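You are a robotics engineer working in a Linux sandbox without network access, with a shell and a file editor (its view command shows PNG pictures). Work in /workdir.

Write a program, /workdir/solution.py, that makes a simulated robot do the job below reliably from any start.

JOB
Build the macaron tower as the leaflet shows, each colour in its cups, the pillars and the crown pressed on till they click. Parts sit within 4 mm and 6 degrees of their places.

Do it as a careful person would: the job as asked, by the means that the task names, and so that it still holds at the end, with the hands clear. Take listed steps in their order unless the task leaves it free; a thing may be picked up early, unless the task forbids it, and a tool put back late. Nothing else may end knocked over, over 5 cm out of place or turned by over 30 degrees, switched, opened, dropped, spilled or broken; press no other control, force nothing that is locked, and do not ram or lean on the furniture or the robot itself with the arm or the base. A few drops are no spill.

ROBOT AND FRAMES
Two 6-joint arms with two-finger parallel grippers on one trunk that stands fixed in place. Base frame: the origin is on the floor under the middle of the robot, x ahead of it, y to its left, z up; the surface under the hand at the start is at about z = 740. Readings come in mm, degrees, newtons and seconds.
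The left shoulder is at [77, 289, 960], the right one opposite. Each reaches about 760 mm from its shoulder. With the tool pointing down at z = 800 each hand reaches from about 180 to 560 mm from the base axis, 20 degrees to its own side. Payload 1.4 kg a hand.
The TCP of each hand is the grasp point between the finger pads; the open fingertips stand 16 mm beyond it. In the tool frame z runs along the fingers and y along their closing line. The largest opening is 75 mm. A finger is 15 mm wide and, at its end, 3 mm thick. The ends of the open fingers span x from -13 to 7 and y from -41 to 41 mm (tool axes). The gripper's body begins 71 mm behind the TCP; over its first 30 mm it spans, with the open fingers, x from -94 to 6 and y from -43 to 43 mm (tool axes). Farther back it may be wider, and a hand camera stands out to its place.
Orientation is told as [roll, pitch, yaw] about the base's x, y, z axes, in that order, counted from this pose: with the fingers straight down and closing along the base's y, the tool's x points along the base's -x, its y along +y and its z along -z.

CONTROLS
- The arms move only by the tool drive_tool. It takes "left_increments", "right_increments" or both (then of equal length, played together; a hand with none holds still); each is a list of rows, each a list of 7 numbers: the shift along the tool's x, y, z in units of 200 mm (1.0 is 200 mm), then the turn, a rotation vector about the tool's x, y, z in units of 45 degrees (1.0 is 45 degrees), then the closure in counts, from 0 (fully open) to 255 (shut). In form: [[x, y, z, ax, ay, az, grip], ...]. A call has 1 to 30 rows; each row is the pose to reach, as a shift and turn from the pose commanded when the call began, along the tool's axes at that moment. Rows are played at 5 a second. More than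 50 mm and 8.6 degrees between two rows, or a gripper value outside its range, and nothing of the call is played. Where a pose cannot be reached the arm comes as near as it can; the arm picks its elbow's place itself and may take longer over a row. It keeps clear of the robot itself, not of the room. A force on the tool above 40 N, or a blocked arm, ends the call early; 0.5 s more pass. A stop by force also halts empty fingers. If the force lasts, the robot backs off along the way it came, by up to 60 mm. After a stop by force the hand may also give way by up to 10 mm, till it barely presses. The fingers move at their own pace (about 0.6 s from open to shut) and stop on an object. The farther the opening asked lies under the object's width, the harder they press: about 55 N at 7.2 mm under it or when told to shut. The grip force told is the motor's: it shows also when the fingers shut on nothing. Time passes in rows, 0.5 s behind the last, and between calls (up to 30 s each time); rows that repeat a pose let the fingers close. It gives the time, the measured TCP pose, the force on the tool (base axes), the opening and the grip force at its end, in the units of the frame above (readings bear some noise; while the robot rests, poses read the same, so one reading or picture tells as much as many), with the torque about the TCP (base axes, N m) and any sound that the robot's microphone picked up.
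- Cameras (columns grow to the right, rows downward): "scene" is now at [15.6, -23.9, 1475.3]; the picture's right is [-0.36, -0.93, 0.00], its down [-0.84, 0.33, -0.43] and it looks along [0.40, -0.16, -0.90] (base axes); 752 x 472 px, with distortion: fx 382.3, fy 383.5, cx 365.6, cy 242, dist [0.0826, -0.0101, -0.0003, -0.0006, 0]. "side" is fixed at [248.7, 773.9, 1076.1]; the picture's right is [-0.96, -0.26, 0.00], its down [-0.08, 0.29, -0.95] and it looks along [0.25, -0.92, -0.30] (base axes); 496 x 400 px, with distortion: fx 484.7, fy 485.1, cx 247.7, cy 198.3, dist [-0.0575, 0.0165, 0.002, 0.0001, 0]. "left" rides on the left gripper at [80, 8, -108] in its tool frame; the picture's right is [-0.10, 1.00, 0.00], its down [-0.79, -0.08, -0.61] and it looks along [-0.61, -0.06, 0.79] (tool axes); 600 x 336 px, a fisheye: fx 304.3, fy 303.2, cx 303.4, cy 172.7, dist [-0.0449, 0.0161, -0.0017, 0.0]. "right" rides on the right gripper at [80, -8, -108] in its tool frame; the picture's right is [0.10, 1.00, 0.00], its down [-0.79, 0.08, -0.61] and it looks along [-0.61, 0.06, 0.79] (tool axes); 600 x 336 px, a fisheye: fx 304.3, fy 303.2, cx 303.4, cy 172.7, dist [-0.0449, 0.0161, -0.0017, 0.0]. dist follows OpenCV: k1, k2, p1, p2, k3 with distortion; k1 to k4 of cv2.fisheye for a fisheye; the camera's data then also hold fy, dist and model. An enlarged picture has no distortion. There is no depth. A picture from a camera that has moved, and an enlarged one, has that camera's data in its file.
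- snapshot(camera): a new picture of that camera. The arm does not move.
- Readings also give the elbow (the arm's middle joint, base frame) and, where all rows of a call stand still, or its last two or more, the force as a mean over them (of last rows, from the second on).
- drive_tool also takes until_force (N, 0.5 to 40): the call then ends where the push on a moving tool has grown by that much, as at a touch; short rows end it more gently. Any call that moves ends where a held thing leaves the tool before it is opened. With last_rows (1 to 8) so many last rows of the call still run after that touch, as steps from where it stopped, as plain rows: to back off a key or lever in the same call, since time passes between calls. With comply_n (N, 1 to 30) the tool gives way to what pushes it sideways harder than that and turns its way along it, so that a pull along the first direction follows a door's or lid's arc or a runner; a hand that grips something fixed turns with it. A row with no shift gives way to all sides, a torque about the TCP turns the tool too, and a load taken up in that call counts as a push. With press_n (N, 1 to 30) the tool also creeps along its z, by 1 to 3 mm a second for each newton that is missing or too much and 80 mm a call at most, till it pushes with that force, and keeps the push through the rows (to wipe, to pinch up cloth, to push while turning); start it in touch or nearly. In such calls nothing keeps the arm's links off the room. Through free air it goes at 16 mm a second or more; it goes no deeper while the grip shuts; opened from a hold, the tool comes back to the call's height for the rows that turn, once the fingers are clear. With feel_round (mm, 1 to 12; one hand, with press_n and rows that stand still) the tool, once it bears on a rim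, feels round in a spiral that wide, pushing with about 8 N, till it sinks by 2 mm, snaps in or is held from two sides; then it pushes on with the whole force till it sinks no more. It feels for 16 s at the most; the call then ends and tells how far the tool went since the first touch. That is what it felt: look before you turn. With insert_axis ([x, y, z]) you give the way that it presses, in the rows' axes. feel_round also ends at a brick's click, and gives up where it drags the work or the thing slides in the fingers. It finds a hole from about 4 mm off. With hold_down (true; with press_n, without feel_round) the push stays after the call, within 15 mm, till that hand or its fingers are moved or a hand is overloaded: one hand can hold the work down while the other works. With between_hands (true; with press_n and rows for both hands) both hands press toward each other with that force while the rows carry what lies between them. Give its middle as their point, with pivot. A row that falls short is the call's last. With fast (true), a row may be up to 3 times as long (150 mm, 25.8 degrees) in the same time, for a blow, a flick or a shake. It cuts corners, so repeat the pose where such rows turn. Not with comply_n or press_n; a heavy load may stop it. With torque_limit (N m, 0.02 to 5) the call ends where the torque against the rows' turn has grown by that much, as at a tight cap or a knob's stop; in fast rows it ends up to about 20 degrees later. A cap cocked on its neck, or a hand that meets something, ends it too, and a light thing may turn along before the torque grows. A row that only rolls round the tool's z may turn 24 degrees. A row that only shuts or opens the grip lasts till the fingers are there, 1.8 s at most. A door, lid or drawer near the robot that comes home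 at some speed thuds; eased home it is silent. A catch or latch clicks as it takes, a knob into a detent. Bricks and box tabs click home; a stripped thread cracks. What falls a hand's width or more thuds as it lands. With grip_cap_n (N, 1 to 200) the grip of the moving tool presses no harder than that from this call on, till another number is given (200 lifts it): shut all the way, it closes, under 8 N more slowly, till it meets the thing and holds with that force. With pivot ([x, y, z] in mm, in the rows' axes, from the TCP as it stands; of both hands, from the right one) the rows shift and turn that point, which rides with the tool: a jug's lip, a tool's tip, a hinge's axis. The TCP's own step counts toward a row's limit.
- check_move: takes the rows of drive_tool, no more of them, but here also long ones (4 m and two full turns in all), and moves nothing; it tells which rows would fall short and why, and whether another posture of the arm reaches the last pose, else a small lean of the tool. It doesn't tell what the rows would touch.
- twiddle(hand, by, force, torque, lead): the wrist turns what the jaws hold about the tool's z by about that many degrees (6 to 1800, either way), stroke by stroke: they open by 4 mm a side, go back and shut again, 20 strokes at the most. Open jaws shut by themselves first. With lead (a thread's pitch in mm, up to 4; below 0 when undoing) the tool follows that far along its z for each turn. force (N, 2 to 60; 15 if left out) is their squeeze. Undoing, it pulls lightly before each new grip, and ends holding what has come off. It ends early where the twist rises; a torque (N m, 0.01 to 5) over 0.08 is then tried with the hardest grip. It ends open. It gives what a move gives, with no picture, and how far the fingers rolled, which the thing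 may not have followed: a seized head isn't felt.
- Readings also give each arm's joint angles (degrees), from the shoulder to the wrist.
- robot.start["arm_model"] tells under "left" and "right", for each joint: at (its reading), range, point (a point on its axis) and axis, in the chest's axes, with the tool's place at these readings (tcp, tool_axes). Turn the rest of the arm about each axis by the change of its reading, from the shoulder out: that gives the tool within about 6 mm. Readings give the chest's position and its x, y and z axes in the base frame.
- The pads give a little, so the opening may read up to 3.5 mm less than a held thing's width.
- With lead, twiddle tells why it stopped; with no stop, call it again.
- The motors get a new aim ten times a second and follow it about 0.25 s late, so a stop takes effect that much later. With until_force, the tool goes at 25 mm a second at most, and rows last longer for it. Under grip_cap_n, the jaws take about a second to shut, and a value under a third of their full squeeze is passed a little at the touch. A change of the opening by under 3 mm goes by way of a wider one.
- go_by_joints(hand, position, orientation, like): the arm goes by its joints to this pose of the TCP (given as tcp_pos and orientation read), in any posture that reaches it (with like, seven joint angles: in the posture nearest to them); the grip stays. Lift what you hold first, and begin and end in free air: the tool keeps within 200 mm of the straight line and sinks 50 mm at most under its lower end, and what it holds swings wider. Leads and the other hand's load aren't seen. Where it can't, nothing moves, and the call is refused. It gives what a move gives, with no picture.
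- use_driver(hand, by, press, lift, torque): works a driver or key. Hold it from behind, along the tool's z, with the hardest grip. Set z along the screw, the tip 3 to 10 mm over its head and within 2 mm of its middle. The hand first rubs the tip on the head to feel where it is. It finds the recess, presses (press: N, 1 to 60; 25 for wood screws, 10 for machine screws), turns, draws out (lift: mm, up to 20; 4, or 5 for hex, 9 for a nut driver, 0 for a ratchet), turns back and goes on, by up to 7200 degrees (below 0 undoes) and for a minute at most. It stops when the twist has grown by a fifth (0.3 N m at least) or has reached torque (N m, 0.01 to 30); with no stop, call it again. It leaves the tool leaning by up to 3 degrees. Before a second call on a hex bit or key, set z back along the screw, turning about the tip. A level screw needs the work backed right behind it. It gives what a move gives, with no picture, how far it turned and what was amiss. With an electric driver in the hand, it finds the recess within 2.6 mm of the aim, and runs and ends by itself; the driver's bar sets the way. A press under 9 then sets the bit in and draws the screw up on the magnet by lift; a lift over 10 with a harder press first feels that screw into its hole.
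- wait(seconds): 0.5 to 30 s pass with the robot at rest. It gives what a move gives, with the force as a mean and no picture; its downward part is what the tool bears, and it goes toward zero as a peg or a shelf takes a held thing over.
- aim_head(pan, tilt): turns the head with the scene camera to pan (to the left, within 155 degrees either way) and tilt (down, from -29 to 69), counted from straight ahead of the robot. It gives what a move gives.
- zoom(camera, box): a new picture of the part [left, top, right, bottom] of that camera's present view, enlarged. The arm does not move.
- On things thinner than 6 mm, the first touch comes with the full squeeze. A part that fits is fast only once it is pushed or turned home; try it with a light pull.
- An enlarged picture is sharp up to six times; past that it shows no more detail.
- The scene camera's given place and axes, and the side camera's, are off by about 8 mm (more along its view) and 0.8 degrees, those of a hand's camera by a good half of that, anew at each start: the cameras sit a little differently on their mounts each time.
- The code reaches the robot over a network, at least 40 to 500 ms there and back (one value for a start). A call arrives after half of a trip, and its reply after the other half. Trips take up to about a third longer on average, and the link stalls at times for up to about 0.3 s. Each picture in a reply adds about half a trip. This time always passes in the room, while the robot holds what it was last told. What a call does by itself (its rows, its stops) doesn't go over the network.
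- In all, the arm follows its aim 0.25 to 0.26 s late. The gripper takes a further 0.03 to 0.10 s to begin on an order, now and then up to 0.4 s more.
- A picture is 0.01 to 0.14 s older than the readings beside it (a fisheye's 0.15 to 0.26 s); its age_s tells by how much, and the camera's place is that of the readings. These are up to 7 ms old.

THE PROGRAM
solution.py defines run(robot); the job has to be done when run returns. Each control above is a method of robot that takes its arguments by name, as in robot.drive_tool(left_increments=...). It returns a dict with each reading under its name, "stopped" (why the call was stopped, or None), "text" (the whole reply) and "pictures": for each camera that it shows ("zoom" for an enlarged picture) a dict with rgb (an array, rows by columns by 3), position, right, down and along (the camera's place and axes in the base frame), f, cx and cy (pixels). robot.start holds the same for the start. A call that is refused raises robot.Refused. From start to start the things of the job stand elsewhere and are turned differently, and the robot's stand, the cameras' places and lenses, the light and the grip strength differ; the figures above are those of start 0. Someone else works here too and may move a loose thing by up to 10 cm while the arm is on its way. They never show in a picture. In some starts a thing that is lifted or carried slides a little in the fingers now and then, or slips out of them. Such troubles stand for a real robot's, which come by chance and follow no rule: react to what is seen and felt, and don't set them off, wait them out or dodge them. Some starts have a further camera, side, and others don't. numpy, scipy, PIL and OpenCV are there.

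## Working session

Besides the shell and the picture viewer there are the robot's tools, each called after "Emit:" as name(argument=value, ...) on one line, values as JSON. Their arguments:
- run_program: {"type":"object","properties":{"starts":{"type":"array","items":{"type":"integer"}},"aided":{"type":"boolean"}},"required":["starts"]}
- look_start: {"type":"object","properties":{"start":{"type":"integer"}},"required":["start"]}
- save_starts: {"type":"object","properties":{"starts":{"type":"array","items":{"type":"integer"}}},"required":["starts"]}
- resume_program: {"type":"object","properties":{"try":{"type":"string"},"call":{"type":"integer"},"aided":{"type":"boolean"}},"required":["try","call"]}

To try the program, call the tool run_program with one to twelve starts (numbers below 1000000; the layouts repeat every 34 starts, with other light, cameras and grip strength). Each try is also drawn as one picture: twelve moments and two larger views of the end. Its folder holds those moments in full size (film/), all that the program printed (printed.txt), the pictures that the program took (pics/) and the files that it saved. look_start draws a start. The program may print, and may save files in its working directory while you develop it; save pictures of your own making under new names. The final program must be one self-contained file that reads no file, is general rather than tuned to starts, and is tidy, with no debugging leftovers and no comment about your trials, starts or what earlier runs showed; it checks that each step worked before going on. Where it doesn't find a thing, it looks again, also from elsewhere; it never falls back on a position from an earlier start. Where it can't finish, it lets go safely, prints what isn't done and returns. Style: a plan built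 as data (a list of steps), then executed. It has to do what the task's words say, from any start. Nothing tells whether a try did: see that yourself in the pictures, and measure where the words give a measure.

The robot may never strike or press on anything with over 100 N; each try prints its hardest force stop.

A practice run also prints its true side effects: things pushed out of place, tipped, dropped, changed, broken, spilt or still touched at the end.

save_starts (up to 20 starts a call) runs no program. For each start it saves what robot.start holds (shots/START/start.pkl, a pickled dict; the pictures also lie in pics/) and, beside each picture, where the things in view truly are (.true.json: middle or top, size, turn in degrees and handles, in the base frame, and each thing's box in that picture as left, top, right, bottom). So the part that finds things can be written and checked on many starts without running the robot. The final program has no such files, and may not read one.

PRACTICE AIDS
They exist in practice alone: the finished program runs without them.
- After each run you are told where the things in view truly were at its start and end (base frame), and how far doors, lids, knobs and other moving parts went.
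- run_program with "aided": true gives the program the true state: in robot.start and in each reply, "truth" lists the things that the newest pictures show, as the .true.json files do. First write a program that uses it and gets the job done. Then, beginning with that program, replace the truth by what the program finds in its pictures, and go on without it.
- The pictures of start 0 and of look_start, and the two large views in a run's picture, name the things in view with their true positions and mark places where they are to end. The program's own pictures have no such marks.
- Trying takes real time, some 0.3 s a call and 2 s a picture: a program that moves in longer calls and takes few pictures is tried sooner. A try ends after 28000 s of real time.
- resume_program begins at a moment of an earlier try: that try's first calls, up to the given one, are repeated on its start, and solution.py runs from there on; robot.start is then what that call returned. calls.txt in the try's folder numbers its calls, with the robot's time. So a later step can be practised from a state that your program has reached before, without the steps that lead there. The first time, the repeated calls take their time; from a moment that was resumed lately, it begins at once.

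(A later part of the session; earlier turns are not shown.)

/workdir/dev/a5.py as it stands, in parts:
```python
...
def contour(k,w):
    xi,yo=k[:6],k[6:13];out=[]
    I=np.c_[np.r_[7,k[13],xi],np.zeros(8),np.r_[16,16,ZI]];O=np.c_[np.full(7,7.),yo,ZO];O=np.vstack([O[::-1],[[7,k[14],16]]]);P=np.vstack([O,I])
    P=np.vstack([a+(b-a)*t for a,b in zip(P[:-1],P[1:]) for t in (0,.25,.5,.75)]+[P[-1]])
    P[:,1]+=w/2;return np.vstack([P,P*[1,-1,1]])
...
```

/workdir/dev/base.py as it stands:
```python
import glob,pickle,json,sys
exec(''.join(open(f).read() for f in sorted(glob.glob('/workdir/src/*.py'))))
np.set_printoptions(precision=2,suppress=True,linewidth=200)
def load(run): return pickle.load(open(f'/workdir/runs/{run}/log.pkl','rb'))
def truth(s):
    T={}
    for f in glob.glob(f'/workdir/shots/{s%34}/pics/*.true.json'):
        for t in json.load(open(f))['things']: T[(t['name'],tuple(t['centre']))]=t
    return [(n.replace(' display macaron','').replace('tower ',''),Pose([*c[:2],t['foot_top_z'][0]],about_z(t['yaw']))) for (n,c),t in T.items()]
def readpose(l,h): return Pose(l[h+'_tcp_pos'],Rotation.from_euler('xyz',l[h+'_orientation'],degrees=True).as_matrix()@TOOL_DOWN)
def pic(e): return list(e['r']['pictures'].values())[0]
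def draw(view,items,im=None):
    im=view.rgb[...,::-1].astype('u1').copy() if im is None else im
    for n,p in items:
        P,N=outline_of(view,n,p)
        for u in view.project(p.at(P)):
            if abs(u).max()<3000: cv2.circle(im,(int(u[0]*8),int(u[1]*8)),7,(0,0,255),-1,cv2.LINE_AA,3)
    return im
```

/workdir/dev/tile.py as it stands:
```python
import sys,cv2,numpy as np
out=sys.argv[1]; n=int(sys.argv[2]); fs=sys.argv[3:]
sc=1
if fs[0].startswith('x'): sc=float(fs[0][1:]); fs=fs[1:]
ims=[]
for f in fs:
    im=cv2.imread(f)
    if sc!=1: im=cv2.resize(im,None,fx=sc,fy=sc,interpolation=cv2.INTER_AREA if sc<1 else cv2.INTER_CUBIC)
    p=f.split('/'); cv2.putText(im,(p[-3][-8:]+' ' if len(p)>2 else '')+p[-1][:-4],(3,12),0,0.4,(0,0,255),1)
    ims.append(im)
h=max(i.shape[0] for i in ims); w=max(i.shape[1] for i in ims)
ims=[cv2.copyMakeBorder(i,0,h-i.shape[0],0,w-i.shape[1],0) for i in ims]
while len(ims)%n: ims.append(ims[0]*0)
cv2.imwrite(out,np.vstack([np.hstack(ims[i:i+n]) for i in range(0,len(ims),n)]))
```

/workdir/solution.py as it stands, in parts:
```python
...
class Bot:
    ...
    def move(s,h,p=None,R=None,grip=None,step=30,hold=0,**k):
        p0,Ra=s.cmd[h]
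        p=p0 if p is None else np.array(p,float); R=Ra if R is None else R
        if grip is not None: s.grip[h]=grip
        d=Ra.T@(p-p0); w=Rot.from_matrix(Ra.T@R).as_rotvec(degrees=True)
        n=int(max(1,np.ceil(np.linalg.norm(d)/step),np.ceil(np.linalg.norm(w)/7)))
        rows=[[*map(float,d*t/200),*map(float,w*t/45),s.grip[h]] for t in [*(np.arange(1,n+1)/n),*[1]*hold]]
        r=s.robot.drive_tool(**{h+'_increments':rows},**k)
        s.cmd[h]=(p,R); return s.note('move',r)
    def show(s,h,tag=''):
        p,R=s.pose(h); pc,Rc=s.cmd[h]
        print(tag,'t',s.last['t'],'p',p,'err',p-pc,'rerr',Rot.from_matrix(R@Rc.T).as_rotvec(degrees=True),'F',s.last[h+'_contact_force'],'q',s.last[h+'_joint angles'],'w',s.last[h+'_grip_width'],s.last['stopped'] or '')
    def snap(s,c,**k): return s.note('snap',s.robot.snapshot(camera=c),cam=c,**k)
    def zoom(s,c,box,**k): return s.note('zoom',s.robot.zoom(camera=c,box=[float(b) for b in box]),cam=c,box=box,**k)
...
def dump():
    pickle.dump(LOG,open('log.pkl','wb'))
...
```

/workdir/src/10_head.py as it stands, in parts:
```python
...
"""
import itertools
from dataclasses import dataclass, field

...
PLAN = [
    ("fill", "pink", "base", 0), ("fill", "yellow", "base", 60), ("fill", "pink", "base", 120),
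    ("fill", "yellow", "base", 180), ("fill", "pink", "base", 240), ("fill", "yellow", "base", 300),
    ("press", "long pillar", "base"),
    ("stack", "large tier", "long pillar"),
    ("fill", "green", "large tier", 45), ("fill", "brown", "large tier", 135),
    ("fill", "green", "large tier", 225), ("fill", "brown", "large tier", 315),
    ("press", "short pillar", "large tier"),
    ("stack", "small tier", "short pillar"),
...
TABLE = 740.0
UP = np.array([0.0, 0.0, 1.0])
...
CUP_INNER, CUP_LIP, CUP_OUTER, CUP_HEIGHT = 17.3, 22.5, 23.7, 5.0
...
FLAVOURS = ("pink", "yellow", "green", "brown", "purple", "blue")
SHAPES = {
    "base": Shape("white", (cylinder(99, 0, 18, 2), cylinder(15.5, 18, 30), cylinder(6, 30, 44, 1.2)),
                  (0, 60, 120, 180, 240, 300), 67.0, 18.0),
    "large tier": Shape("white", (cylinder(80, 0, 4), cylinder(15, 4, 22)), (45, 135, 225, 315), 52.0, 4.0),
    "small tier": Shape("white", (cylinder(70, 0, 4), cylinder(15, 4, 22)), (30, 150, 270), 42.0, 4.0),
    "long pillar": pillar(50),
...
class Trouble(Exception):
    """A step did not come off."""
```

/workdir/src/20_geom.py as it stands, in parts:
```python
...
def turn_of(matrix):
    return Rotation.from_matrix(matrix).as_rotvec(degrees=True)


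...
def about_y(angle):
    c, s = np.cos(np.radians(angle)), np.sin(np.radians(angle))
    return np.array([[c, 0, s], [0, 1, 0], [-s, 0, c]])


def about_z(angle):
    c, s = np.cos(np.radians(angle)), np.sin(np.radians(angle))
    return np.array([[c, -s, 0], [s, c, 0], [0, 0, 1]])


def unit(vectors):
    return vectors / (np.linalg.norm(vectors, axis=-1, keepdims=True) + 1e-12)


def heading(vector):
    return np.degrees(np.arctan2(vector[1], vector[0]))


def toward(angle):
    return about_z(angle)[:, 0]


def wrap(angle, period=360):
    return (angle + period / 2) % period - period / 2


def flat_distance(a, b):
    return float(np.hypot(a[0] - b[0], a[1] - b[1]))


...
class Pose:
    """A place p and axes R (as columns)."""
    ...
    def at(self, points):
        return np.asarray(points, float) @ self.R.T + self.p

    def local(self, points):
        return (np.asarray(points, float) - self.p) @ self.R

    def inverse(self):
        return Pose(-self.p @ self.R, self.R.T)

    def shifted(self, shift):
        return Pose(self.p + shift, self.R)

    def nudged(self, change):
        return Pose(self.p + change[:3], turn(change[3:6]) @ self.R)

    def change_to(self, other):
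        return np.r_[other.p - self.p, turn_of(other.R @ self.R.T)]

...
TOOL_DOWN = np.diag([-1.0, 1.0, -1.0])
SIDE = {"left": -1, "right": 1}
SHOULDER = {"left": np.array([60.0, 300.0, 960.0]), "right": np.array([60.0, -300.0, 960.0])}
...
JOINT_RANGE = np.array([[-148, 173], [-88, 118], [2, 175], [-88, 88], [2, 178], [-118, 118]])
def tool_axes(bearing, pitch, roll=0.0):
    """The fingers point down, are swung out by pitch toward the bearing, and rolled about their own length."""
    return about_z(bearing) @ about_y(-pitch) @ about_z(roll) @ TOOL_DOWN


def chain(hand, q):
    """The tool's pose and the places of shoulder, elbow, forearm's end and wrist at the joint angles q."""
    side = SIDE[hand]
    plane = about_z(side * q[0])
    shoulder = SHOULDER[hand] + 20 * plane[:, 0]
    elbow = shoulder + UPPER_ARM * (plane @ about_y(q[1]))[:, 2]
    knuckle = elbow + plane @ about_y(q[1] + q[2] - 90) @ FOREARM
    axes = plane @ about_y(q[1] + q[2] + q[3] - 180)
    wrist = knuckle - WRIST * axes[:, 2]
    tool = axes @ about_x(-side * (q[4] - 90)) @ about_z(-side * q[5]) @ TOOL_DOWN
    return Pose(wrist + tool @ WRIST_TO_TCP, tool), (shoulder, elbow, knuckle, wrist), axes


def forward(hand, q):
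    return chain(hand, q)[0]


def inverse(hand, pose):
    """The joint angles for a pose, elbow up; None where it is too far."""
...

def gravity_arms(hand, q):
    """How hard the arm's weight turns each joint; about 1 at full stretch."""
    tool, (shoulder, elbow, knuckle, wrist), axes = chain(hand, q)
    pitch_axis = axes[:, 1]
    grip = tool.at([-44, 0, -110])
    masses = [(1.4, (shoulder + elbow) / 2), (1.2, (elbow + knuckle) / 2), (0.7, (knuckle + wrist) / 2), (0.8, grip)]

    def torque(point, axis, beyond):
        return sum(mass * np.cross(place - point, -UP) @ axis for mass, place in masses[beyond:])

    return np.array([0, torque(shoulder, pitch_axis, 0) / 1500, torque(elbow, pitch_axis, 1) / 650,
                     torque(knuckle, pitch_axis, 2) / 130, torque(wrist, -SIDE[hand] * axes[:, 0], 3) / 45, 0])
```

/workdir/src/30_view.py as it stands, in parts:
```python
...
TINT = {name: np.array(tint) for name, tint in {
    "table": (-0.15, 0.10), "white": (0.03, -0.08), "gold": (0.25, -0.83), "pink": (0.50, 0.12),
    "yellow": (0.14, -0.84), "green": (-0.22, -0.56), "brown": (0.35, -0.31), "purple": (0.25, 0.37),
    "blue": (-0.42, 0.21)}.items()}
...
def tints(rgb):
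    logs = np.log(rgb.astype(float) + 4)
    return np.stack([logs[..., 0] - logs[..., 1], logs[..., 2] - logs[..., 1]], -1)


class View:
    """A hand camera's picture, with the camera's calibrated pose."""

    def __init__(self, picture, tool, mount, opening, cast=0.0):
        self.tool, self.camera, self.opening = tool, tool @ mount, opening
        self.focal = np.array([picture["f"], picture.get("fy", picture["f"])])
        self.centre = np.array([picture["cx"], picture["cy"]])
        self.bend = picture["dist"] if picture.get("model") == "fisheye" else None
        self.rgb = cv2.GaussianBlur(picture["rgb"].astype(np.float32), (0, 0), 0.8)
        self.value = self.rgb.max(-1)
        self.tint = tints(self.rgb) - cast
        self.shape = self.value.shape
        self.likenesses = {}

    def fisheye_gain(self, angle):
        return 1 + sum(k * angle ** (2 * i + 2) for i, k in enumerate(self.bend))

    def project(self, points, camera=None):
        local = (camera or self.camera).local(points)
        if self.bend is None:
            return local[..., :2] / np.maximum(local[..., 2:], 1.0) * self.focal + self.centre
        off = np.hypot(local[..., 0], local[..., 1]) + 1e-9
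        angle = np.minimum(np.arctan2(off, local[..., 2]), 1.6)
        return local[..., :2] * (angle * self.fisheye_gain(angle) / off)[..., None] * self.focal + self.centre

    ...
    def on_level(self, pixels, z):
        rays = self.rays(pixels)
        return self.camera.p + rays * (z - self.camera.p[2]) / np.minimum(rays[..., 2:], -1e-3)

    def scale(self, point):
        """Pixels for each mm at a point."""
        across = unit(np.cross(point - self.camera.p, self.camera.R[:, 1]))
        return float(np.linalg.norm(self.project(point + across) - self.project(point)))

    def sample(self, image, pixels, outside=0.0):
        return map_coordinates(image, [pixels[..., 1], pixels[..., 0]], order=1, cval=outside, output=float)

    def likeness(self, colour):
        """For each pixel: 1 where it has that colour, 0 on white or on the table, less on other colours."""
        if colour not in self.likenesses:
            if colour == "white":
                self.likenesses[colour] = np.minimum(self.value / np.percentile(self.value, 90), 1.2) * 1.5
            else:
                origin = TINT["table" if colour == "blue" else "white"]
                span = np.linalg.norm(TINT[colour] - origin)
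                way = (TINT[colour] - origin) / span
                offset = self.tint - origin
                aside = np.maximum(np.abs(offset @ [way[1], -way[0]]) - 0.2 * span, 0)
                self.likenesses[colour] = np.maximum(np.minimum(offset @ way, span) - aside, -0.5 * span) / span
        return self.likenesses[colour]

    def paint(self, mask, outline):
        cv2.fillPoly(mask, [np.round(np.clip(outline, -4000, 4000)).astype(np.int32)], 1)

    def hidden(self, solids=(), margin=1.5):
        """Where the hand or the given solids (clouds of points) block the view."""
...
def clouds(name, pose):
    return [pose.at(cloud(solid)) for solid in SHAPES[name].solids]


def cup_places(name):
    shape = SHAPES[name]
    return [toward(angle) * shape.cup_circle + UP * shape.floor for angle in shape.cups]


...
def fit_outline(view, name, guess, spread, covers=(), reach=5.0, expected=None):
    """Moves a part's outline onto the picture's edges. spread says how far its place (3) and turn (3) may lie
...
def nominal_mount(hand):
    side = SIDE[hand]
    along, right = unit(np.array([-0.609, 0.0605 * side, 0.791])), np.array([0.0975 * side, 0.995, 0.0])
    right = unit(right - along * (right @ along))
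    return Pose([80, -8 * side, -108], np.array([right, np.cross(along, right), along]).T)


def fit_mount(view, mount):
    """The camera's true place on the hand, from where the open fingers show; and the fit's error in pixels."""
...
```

View /workdir/dev/t2.png

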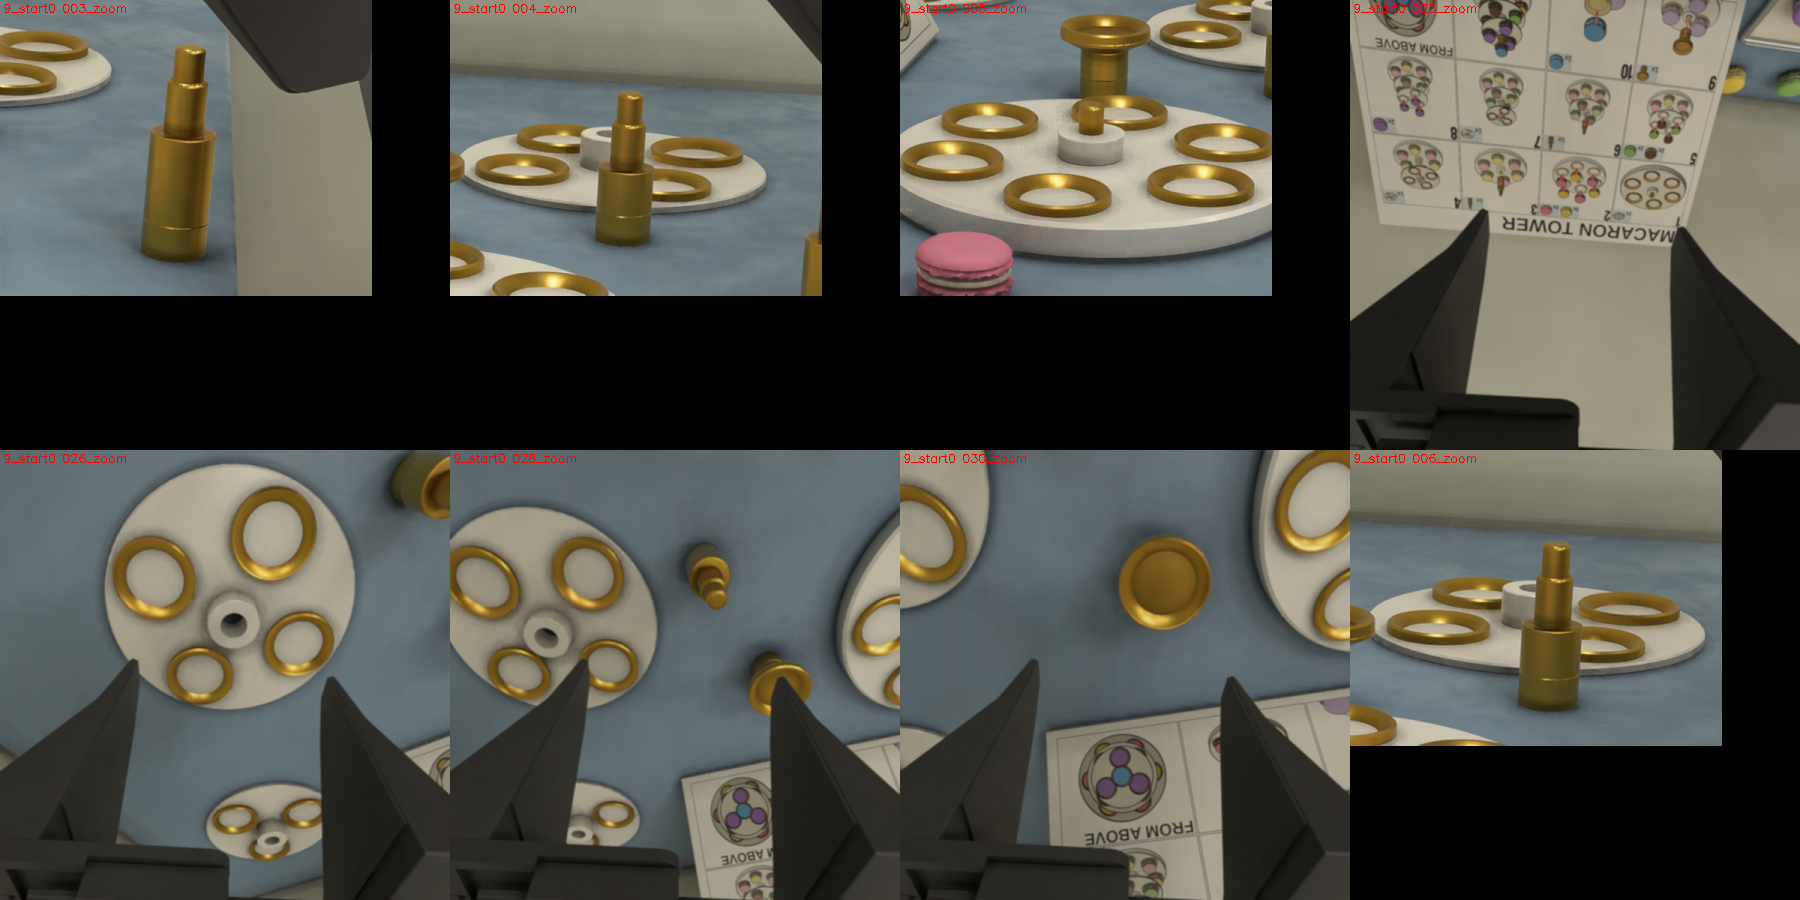

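```bash
cd /workdir && cat dev/e2.py; ls runs/007_start0/pics | grep png | tr '\n' ' '; python3 dev/tile.py dev/t2.png 4 x0.9 $(ls runs/007_start0/pics/*zoom.png | head -8)
```

```text
def px(pic,P):
    X=np.array(P)-pic['position']; z=X@pic['along']
    return np.array([pic['f']*(X@pic['right'])/z+pic['cx'],pic['f']*(X@pic['down'])/z+pic['cy']]),pic['f']/z
def run(robot):
    b=Bot(robot); h='left'; side=robot.start['pictures']['side']
    def sidezoom(P,half):
        u,s=px(side,P); k=half*s; b.zoom('side',[u[0]-k*1.24,u[1]-k,u[0]+k*1.24,u[1]+k])
    b.go('right',[260,-470,980],tool(0,0))
    b.go(h,[330,330,900],tool(0,0)); b.show(h); sidezoom([340,330,970],110)
    b.move(h,[330,330,900],tool(0,0,90),grip=100); b.show(h); sidezoom([330,330,970],110)
    b.move(h,[330,330,900],tool(0,0,90),grip=255,hold=5); b.show(h); sidezoom([330,330,920],45)
    b.move(h,[330,330,900],tool(0,0,0),grip=255); b.show(h); sidezoom([330,330,920],45)
    b.zoom(h,[200,70,400,270])
    b.move(h,[450,235,850],tool(-10,0,0),grip=0); b.show(h)
    b.move(h,[620,290,850],tool(0,60,0),grip=0); b.show(h)
    for z in (830,810,800,790,780,775,770,765,760):
        r=b.move(h,[620,290,z],step=5,until_force=12); b.show(h)
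        if r['stopped']: print(r['text']); break
    sidezoom([540,290,790],110)
    b.snap(h)
    print(robot.check_move(left_increments=[[0,0,0.8,0,0,0,0]])['text'])
    dump()
000_left.png 000_right.png 000_scene.png 000_side.png 003_zoom.png 006_zoom.png 008_zoom.png 011_zoom.png 012_zoom.png 026_zoom.png 027_left.png 
```

View /workdir/dev/t2.png

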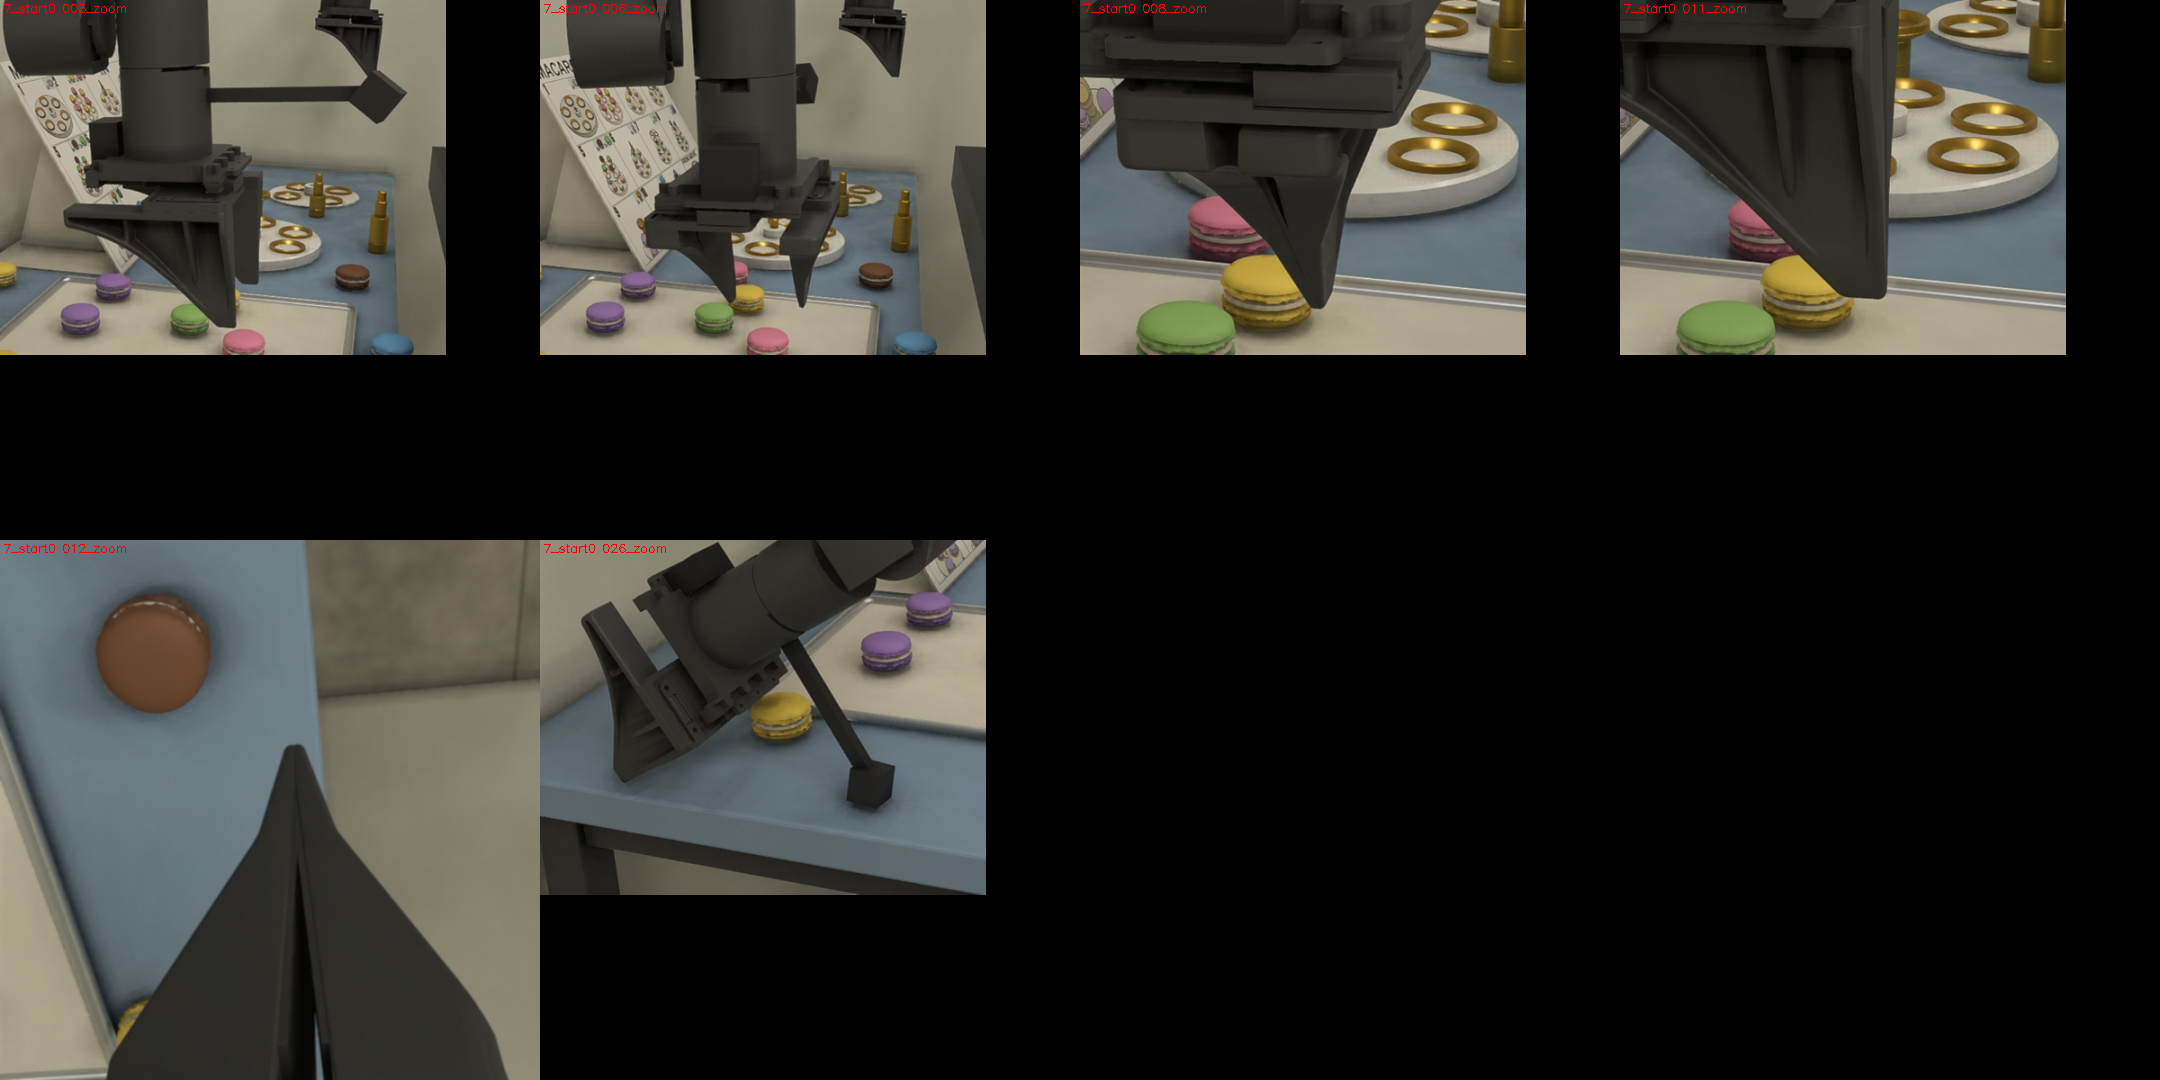

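```bash
cd /workdir && cat > dev/a11.py <<'E'
exec(open('dev/base.py').read())
st=pickle.load(open('shots/0/start.pkl','rb'))
def ray(c,u):
    p=st['pictures'][c];K=np.array([[p['f'],0,p['cx']],[0,p['fy'],p['cy']],[0,0,1]]);x=cv2.undistortPoints(np.array([[u]],float),K,np.array(p['dist'],float))[0,0]
    return np.array(p['position']),x[0]*np.array(p['right'])+x[1]*np.array(p['down'])+np.array(p['along'])
for z in (880,900,920,940):
    o=[]
    for c,u in (('scene',(85,440)),('scene',(350,360)),('scene',(590,290)),('scene',(657,392)),('side',(404,175)),('side',(425,262)),('side',(400,148))):
        p,d=ray(c,u);o.append((p+d*(z-p[2])/d[2])[:2].round())
    print(z,*o)
for s in range(34):
    T=truth(s);D=dict(T);r=lambda h,p:flat_distance(p,SHOULDER[h])
    M=[p.p for n,p in T if n in FLAVOURS]
    far=sorted([min(r('left',m),r('right',m)) for m in M])[::-1][:3]
    print(s,D['base'].p[:2].astype(int),int(D['base'].yaw),'LT',int(r('right',D['large tier'].p)) if 'large tier' in D else '-','ST',int(r('right',D['small tier'].p)) if 'small tier' in D else '-',np.array(far).astype(int),'minx',int(min(m[0] for m in M)),end=' | ' if s%2==0 else '\n')
E
python3 dev/a11.py
```

```text
880 [146. 324.] [109. -35.] [  74. -430.] [ -81. -423.] [204.   1.] [196. 329.] [ 204. -214.]
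900 [142. 313.] [106. -35.] [  72. -416.] [ -78. -410.] [208.  80.] [201. 374.] [ 209. -113.]
920 [137. 301.] [103. -34.] [  70. -402.] [ -75. -396.] [213. 159.] [207. 420.] [213. -12.]
940 [133. 289.] [ 99. -34.] [  68. -389.] [ -71. -383.] [218. 238.] [212. 465.] [218.  88.]
0 [ 411 -205] -93 LT 364 ST 606 [689 645 608] minx 264 | 1 [ 460 -205] -90 LT 447 ST 634 [690 606 592] minx 283
2 [ 423 -188] 90 LT 340 ST 568 [638 528 501] minx 274 | 3 [ 322 -184] 133 LT 369 ST 586 [644 572 515] minx 233
4 [ 466 -200] -96 LT 465 ST 656 [701 627 589] minx 302 | 5 [ 421 -289] -96 LT 386 ST 624 [596 586 569] minx 231
6 [ 510 -113] -84 LT 368 ST 601 [732 661 636] minx 342 | 7 [ 336 -244] -177 LT 370 ST 607 [608 543 453] minx 205
8 [ 421 -312] -86 LT 487 ST 682 [679 640 577] minx 269 | 9 [ 368 -188] -17 LT 371 ST 626 [685 664 544] minx 284
10 [ 359 -194] -84 LT 333 ST 613 [644 528 470] minx 197 | 11 [ 484 -179] -91 LT 485 ST 733 [728 718 663] minx 335
12 [ 460 -255] -90 LT 454 ST 721 [699 618 596] minx 301 | 13 [ 364 -217] -85 LT 302 ST 586 [603 585 475] minx 192
14 [ 317 -274] -92 LT 280 ST 542 [509 499 496] minx 197 | 15 [ 360 -205] -90 LT 367 ST 555 [559 555 518] minx 195
16 [ 493 -147] -172 LT 393 ST 685 [734 662 620] minx 386 | 17 [ 460 -255] -90 LT 497 ST 699 [707 676 610] minx 305
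18 [ 349 -195] -112 LT 358 ST 596 [620 588 529] minx 227 | 19 [ 410 -205] -90 LT 418 ST 639 [665 618 559] minx 243
20 [ 360 -205] -90 LT 320 ST 574 [636 612 578] minx 226 | 21 [ 430 -259] -89 LT 500 ST 670 [726 684 588] minx 285
22 [ 415 -213] -92 LT 343 ST 612 [674 620 609] minx 248 | 23 [ 375 -214] 172 LT 443 ST 632 [724 698 621] minx 310
24 [ 532 -205] -89 LT 428 ST 678 [738 685 617] minx 335 | 25 [ 368 -268] -11 LT 448 ST 633 [682 619 608] minx 279
26 [ 410 -255] -90 LT 429 ST 674 [620 592 525] minx 235 | 27 [ 413 -386] -176 LT 490 ST 714 [738 675 624] minx 308
28 [ 410 -205] -90 LT 400 ST 607 [670 566 557] minx 234 | 29 [ 521 -111] -90 LT 397 ST 647 [738 715 603] minx 368
30 [ 424 -217] -93 LT 405 ST 601 [670 597 495] minx 258 | 31 [ 289 -247] 179 LT 400 ST 588 [640 549 521] minx 187
32 [ 464 -147] -87 LT 392 ST 669 [703 663 591] minx 284 | 33 [ 460 -300] 4 LT 468 ST 659 [686 684 673] minx 285
```

```bash
cd /workdir && python3 - <<'E'
import pickle,cv2,numpy as np
ims=[]
for s in (0,31):
    st=pickle.load(open(f'shots/{s}/start.pkl','rb'));P=st['pictures']
    a=P['scene']['rgb'];b=P['side']['rgb'] if 'side' in P else np.zeros((400,496,3),'u1')
    a=cv2.copyMakeBorder(a,0,480-a.shape[0],0,760-a.shape[1],0);b=cv2.copyMakeBorder(b,0,480-b.shape[0],0,640-b.shape[1],0)
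    ims.append((255*(np.hstack([a,b])/255.)**.6).astype('u1')[...,::-1]);print(P['scene']['position'],P['scene']['along'])
cv2.imwrite('dev/t2.png',np.vstack(ims))
E
```

```text
[  15.6  -23.9 1475.3] [ 0.4038 -0.1569 -0.9013]
[ 415.7  690.6 1951.9] [-0.1085 -0.5541 -0.8254]
```

View /workdir/dev/t2.png

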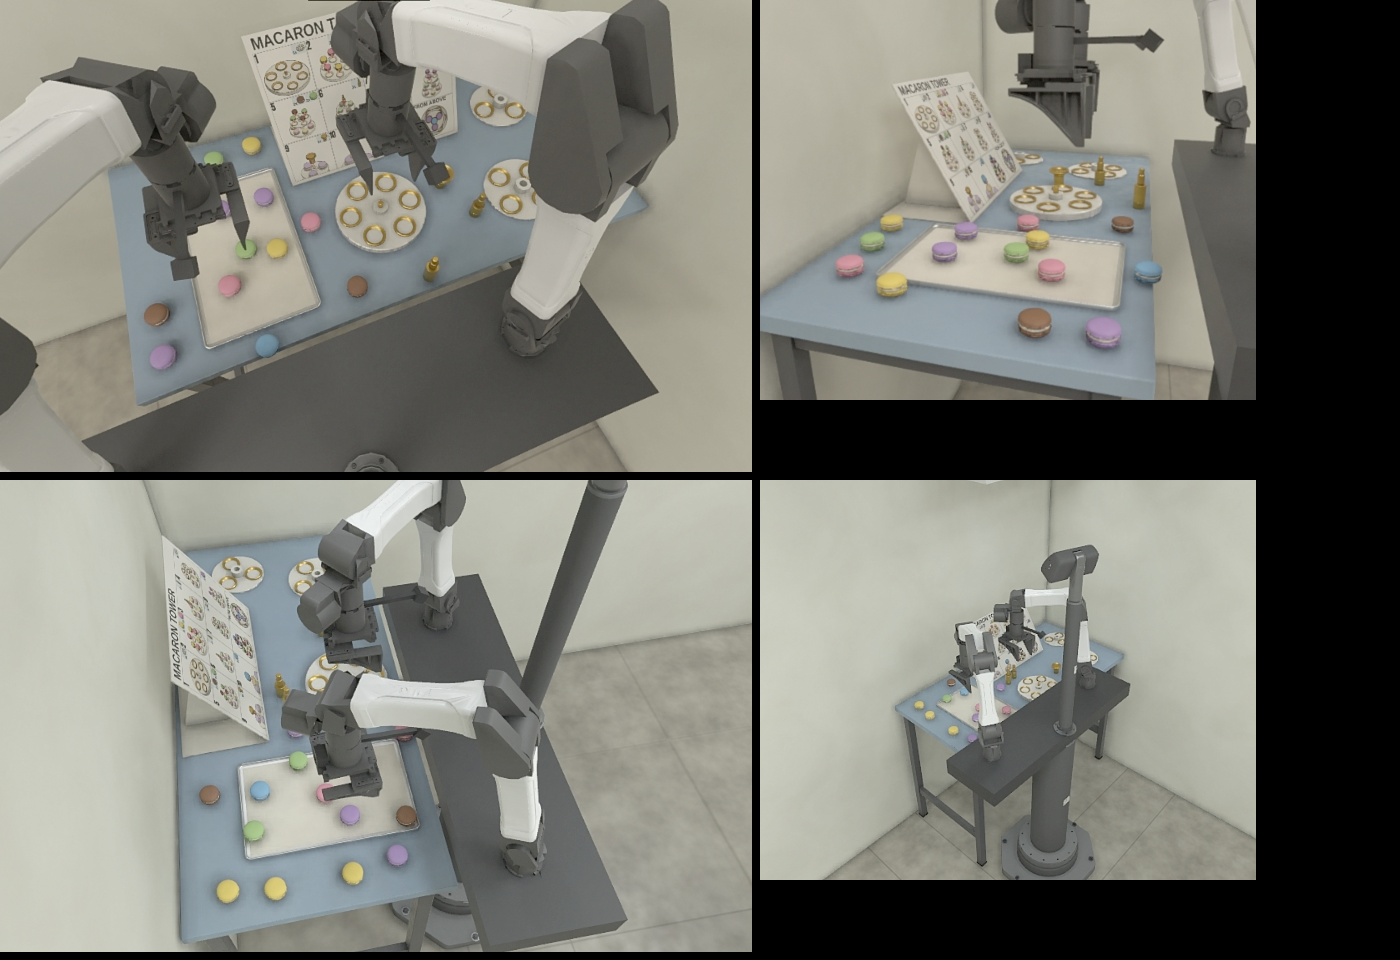

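```bash
cd /workdir && cat > dev/a11.py <<'E'
exec(open('dev/base.py').read())
def ray(s,c,u):
    st=pickle.load(open(f'shots/{s}/start.pkl','rb'))
    p=st['pictures'][c];K=np.array([[p['f'],0,p['cx']],[0,p['fy'],p['cy']],[0,0,1]]);x=cv2.undistortPoints(np.array([[u]],float),K,np.array(p['dist'],float))[0,0]
    return np.array(p['position']),unit(x[0]*np.array(p['right'])+x[1]*np.array(p['down'])+np.array(p['along']))
def tri(*o):
    R=[ray(*a) for a in o];A=sum(np.eye(3)-np.outer(d,d) for p,d in R);b=sum((np.eye(3)-np.outer(d,d))@p for p,d in R);return np.linalg.solve(A,b)
print('front right',tri((0,'side',(414,141)),(31,'scene',(383,107))))
print('rear right',tri((0,'scene',(658,392)),(31,'scene',(479,95)),(31,'side',(369,200))))
print('front left',tri((31,'scene',(486,460)),(31,'side',(188,283))))
print('rear left',tri((31,'scene',(627,438)),(31,'side',(233,304))))
for u in ((150,418),(300,370),(500,308)):
    p,d=ray(0,'scene',u);print([(p+d*(z-p[2])/d[2]).round() for z in (880,900)])
for s,c,u in ((31,'scene',(182,460)),(31,'scene',(456,414)),(31,'scene',(179,270)),(0,'scene',(137,403)),(0,'scene',(648,204)),(0,'scene',(109,172))):
    p,d=ray(s,c,u);print('table',s,(p+d*(740-p[2])/d[2]).round())
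E
python3 dev/a11.py
```

```text
front right [ 158.39 -427.52  857.46]
rear right [ -80.43 -413.23  887.87]
front left [154.98 426.65 849.41]
rear left [-73.24 437.8  904.41]
[array([140., 245., 880.]), array([136., 236., 900.])]
[array([123.,  38., 880.]), array([119.,  36., 900.])]
[array([  98., -284.,  880.]), array([  95., -275.,  900.])]
table 31 [686. 292. 740.]
table 31 [161. 309. 740.]
table 31 [ 682. -129.  740.]
table 0 [202. 325. 740.]
table 0 [ 209. -751.  740.]
table 0 [716. 323. 740.]
```

```bash
cd /workdir && python3 - <<'E'
import re
p='src/20_geom.py';s=open(p).read()
i=s.index('def gravity_arms')
s=s[:i]+'''def gravity_arms(hand, q):
    """How hard the arm's weight turns each joint; about 1 at full stretch."""
    tool, joints, axes = chain(hand, q)
    middles = np.vstack([(np.array(joints[:-1]) + joints[1:]) / 2, tool.at([-44, 0, -110])])
    masses = np.array([1.4, 1.2, 0.7, 0.8])
    moments = np.array([masses[k:] @ (middles[k:] - joint) for k, joint in enumerate(joints)])
    torques = moments[:, [1, 0, 2]] * [-1, 1, 0]
    return np.r_[0, torques[:3] @ axes[:, 1] / [1500, 650, 130], -SIDE[hand] * torques[3] @ axes[:, 0] / 45, 0]


def gripper_spheres(opening):
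    """Spheres (x, y, z, radius) that cover the gripper and its camera, in tool axes."""
    front = [(7, 0, 16), (7, 3, 16), (7, 0, 8), (7, 4.5, 8), (7, 0, 0), (7, 6, 0), (7, 7, -8), (7, 0, -16),
             (7, 10, -16), (7, 13, -24), (7, 0, -32), (7, 17, -32), (7, 27, -46), (7, 0, -48), (7, 28, -62)]
    back = [(-1, 3, 16), (-8, 0, 16), (-8, 3, 16), (-15, 2, 8), (-22, 3, 0), (-22, 7, -12), (-30, 3, -9),
            (-38, 4, -18), (-25, 14, -32), (-47, 5, -27), (-57, 6, -36), (-35, 24, -52), (-75, 10, -46),
            (-65, 24, -54), (-94, 0, -52), (-94, 22, -54)]
    finger = np.c_[np.array(front + back) + [0, opening / 2, 0], np.zeros(len(front + back))]
    finger[:, 3] = np.clip(-0.08 * finger[:, 2], 0, 4)
    palm = [(x, y, -86, 20) for x in (-78, -44, -10) for y in (-28, 0, 28)]
    barrel = [(-44, 0, z, 35) for z in (-115, -145, -175)]
    rod = [(x, 0, -119, 8) for x in (0, 15, 30, 45, 60)]
    return np.vstack([finger, finger * [1, -1, 1, 1], palm, barrel, rod])


def arm_spheres(hand, q, tool_spheres):
    """Spheres that cover the arm from the elbow on, and what it carries."""
    tool, (_, elbow, knuckle, wrist), axes = chain(hand, q)
    links = np.vstack([np.c_[np.linspace(elbow, knuckle, 6), np.full(6, 55)], np.r_[(knuckle + wrist) / 2, 45],
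                       np.r_[wrist + 50 * axes[:, 0], 40], np.r_[wrist + 78 * axes[:, 0], 40]])
    return np.vstack([np.c_[tool.at(tool_spheres[:, :3]), tool_spheres[:, 3]], links])


'''
open(p,'w').write(s)
p='src/10_head.py';s=open(p).read().replace('67.0, 18.0','68.0, 18.0');open(p,'w').write(s)
E
cat > src/40_room.py <<'E'
# ---------------------------------------------------------------------------------------------- the room

TRAY_HALF, TRAY_FLOOR, TRAY_RIM = np.array([165.0, 107.0]), 4.0, 13.0
LEAFLET_HALF_WIDTH, LEAFLET_DEPTH, LEAFLET_HEIGHT = 210.0, 157.0, 252.0
STAND_FRONT, STAND_BOTTOM, STAND_TOP = 155.0, 820.0, 897.0
CELL, MAP_CORNER, MAP_SHAPE = 3.0, np.array([120.0, -950.0]), (270, 500)


@dataclass(eq=False)
class Thing:
    name: str
    pose: Pose
    built: bool = False

    @property
    def shape(self):
        return SHAPES[self.name]

    def cylinders(self):
        """Upright cylinders (x, y, radius, bottom, top) that cover it."""
        spans = [((0, 0, 0), max(r for r, _ in solid), solid[0][1], solid[-1][1]) for solid in self.shape.solids]
        if self.shape.colour == "white":
            spans += [(middle, CUP_OUTER, 0, CUP_HEIGHT) for middle in cup_places(self.name)]
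        found = []
        for middle, radius, low, high in spans:
            ends = self.pose.at([middle + UP * low, middle + UP * high])
            rise = radius * np.sin(np.radians(self.pose.tilt))
            found.append([*ends.mean(0)[:2], radius + flat_distance(*ends) / 2, ends[:, 2].min() - rise,
                          ends[:, 2].max() + rise])
        return found


def gap(across, upward):
    """The distance from a solid, given the distances from its side and from its top or bottom."""
    return np.where((across > 0) & (upward > 0), np.hypot(across, upward), np.maximum(across, upward))


class Room:
    """What is known of the things on the table, and of what the arms must not touch."""

    def __init__(self):
        self.things = []
        self.tray = self.leaflet = self.table = self.table_half = None
        self.unexplored_top = TABLE + 110

    def all(self, name):
        return [thing for thing in self.things if thing.name == name]

    def one(self, name):
        found = self.all(name)
        if not found:
            raise Trouble(f"the {name} is not to be seen")
        return found[0]

    def outside_tray(self, points):
        return np.max(np.abs(self.tray.local(points)[..., :2]) - TRAY_HALF, axis=-1)

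    def outside_table(self, points):
        return np.max(np.abs(self.table.local(points)[..., :2]) - self.table_half, axis=-1)

    def ground(self, point):
        return TABLE + (TRAY_FLOOR if self.tray and self.outside_tray(point) < 0 else 0)

    def leaflet_cloud(self):
        corners = np.array([(0, 0), (LEAFLET_DEPTH, LEAFLET_HEIGHT), (LEAFLET_DEPTH + 10, 0), (0, 0)])
        section = np.vstack([np.linspace(a, b, 6) for a, b in zip(corners, corners[1:])])
        return self.leaflet.at([(x, y, z) for x, z in section for y in np.linspace(-1, 1, 9) * LEAFLET_HALF_WIDTH])

    def covers(self, view, point, but=()):
        """Clouds of the solids that may stand between the camera and a point."""
        distance = flat_distance(view.camera.p, point)
        found = []
        for thing in self.things:
            if thing not in but and flat_distance(thing.pose.p, point) < 220:
                for points in clouds(thing.name, thing.pose):
                    above = points[:, 2].min() > point[2] - 3
                    before = flat_distance(view.camera.p, thing.pose.p) < distance and points[:, 2].max() > point[2] + 8
                    if above or before:
                        found.append(points)
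        return found

    def obstacles(self, but=(), spheres=None):
        """A function that gives each sphere's distance from everything but the given things."""
        cylinders = np.array([c for thing in self.things if thing not in but for c in thing.cylinders()])

        def distances(points):
            places, z = points[:, :3], points[:, 2]
            gaps = [z - self.unexplored_top,
                    gap(np.maximum(places[:, 0] - STAND_FRONT, np.abs(places[:, 1]) - 440),
                        np.maximum(STAND_BOTTOM - z, z - STAND_TOP))]
            if len(cylinders):
                across = np.hypot(places[:, :1] - cylinders[:, 0], places[:, 1:2] - cylinders[:, 1]) - cylinders[:, 2]
                gaps.append(gap(across, np.maximum(cylinders[:, 3] - z[:, None], z[:, None] - cylinders[:, 4])).min(1))
            if self.tray:
                outside = self.outside_tray(places)
                gaps += [gap(outside, z - TABLE - TRAY_FLOOR), gap(np.abs(outside + 5) - 5, z - TABLE - TRAY_RIM)]
            if self.leaflet:
                x, y, height = self.leaflet.local(places).T
                before = (height * LEAFLET_DEPTH - x * LEAFLET_HEIGHT) / np.hypot(LEAFLET_DEPTH, LEAFLET_HEIGHT)
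                beside = np.abs(y) - LEAFLET_HALF_WIDTH if self.table else before
                gaps.append(gap(beside, np.maximum(before, height - LEAFLET_HEIGHT)) - 3)
            if self.table:
                x, y, _ = self.table.local(places).T
                gaps += [self.table_half[0] + 15 - x, self.table_half[1] + 40 + y]
            if spheres is not None:
                gaps.append((np.linalg.norm(places[:, None] - spheres[:, :3], axis=-1) - spheres[:, 3]).min(1) - 25)
            return np.min(gaps, axis=0) - points[:, 3]

        return distances


def table_map(views):
    """A map of the table's level: 1 where some view shows the bare table, -1 where only something else."""
    cells = np.moveaxis(np.indices(MAP_SHAPE), 0, -1) * CELL + MAP_CORNER
    points = np.concatenate([cells, np.full(MAP_SHAPE + (1,), TABLE)], -1)
    bare, seen = np.zeros(MAP_SHAPE, bool), np.zeros(MAP_SHAPE, bool)
    for view in views:
        pixels = view.project(points)
        visible = view.sample(view.hidden(margin=4), pixels, 1.0) == 0
        visible &= np.linalg.norm(points - view.camera.p, axis=-1) < 2.2 * (view.camera.p[2] - TABLE)
        bare |= visible & (view.sample(view.likeness("table"), pixels) > 0.5)
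        seen |= visible
    return np.where(bare, 1, -1).astype(np.float32) * seen


def match_pattern(chart, points, signs, yaws):
    """The level pose at which points with the given signs agree best with the map, and how well (up to 1)."""
    size = int(np.linalg.norm(points, axis=1).max() / CELL) + 2
    chart, best = cv2.GaussianBlur(chart, (0, 0), 0.8), (None, -1.0)
    for yaw in yaws:
        kernel = np.zeros((2 * size + 1,) * 2, np.float32)
        cells = np.round(points @ about_z(yaw)[:2, :2].T / CELL).astype(int) + size
        np.add.at(kernel, tuple(cells.T), signs / len(signs))
        scores = cv2.filter2D(chart, -1, kernel, borderType=cv2.BORDER_CONSTANT)
        cell = np.unravel_index(scores.argmax(), scores.shape)
        if scores[cell] > best[1]:
            best = Pose([*(np.array(cell) * CELL + MAP_CORNER), TABLE], about_z(yaw)), float(scores[cell])
    return best


def find_outline_on_table(chart, low, high, yaws, open_behind=False):
    """Finds a rectangle that covers the table, from low to high in its own axes."""
    points = np.moveaxis(np.mgrid[low[0] - 12:high[0] + 12:2, low[1] - 12:high[1] + 12:2], 0, -1).reshape(-1, 2) + 1
    outside = np.max(np.maximum(low - points, points - high), axis=1)
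    keep = (outside > -12) & (points[:, 0] < (high[0] - 12 if open_behind else np.inf))
    pose, _ = match_pattern(chart, points[keep], np.sign(outside[keep]), yaws)
    return match_pattern(chart, points[keep], np.sign(outside[keep]), pose.yaw + np.arange(-2, 2.1, 0.5))


def find_furniture(room, views):
    """Finds the table, and on it the tray and the leaflet."""
    chart = table_map(views)
    bare = cv2.morphologyEx((chart > 0).astype(np.uint8), cv2.MORPH_OPEN, np.ones((4, 4), np.uint8))
    _, labels, stats, _ = cv2.connectedComponentsWithStats(cv2.dilate(bare, np.ones((7, 7), np.uint8)))
    cells = np.argwhere((labels == 1 + stats[1:, cv2.CC_STAT_AREA].argmax()) & (bare > 0))
    middle, size, yaw = cv2.minAreaRect((cells * CELL + MAP_CORNER).astype(np.float32))
    room.table = Pose([*middle, TABLE], about_z(wrap(yaw, 90)))
    room.table_half = np.array(sorted(size)) / 2
    room.tray, tray_score = find_outline_on_table(chart, -TRAY_HALF, TRAY_HALF, np.arange(-90, 90, 4))
    room.leaflet, leaflet_score = find_outline_on_table(
        chart, np.array([0, -LEAFLET_HALF_WIDTH]), np.array([90, LEAFLET_HALF_WIDTH]), np.arange(-32, 33, 4), True)
    return min(tray_score, leaflet_score)


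# ---------------------------------------------------------------------------------------------- finding things

def plate_guesses(view, name):
    """Poses at which a plate's cups would lie on gold rings of the picture."""
    shape, cups = SHAPES[name], np.array(cup_places(name))
    contours, nesting = cv2.findContours((view.likeness("gold") > 0.5).astype(np.uint8), cv2.RETR_CCOMP,
                                         cv2.CHAIN_APPROX_NONE)
    rims = [view.on_level(contour[:, 0], TABLE + shape.floor) for index, contour in enumerate(contours)
            if nesting[0, index, 3] >= 0 and len(contour) > 16]
    rings = np.array([(rim.min(0) + rim.max(0)) / 2 for rim in rims if 26 < np.ptp(rim, axis=0).max() < 48])
    chord, ranked = flat_distance(*cups[:2]), []
    for a, b in itertools.permutations(rings, 2):
        if abs(flat_distance(a, b) / chord - 1) < 0.2:
            axes = about_z(heading(b - a) - heading(cups[1] - cups[0]))
            pose = Pose((a + b) / 2 - axes @ cups[:2].mean(0), axes)
            apart = np.linalg.norm(pose.at(cups)[:, None] - rings, axis=-1)
            matched = apart.min(1) < 18
            ranked.append((matched.sum(), pose, cups[matched], view.project(rings[apart.argmin(1)[matched]])))
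    for count, pose, points, pixels in sorted(ranked, key=lambda entry: -entry[0]):
        if count >= max(2, len(cups) - 3):
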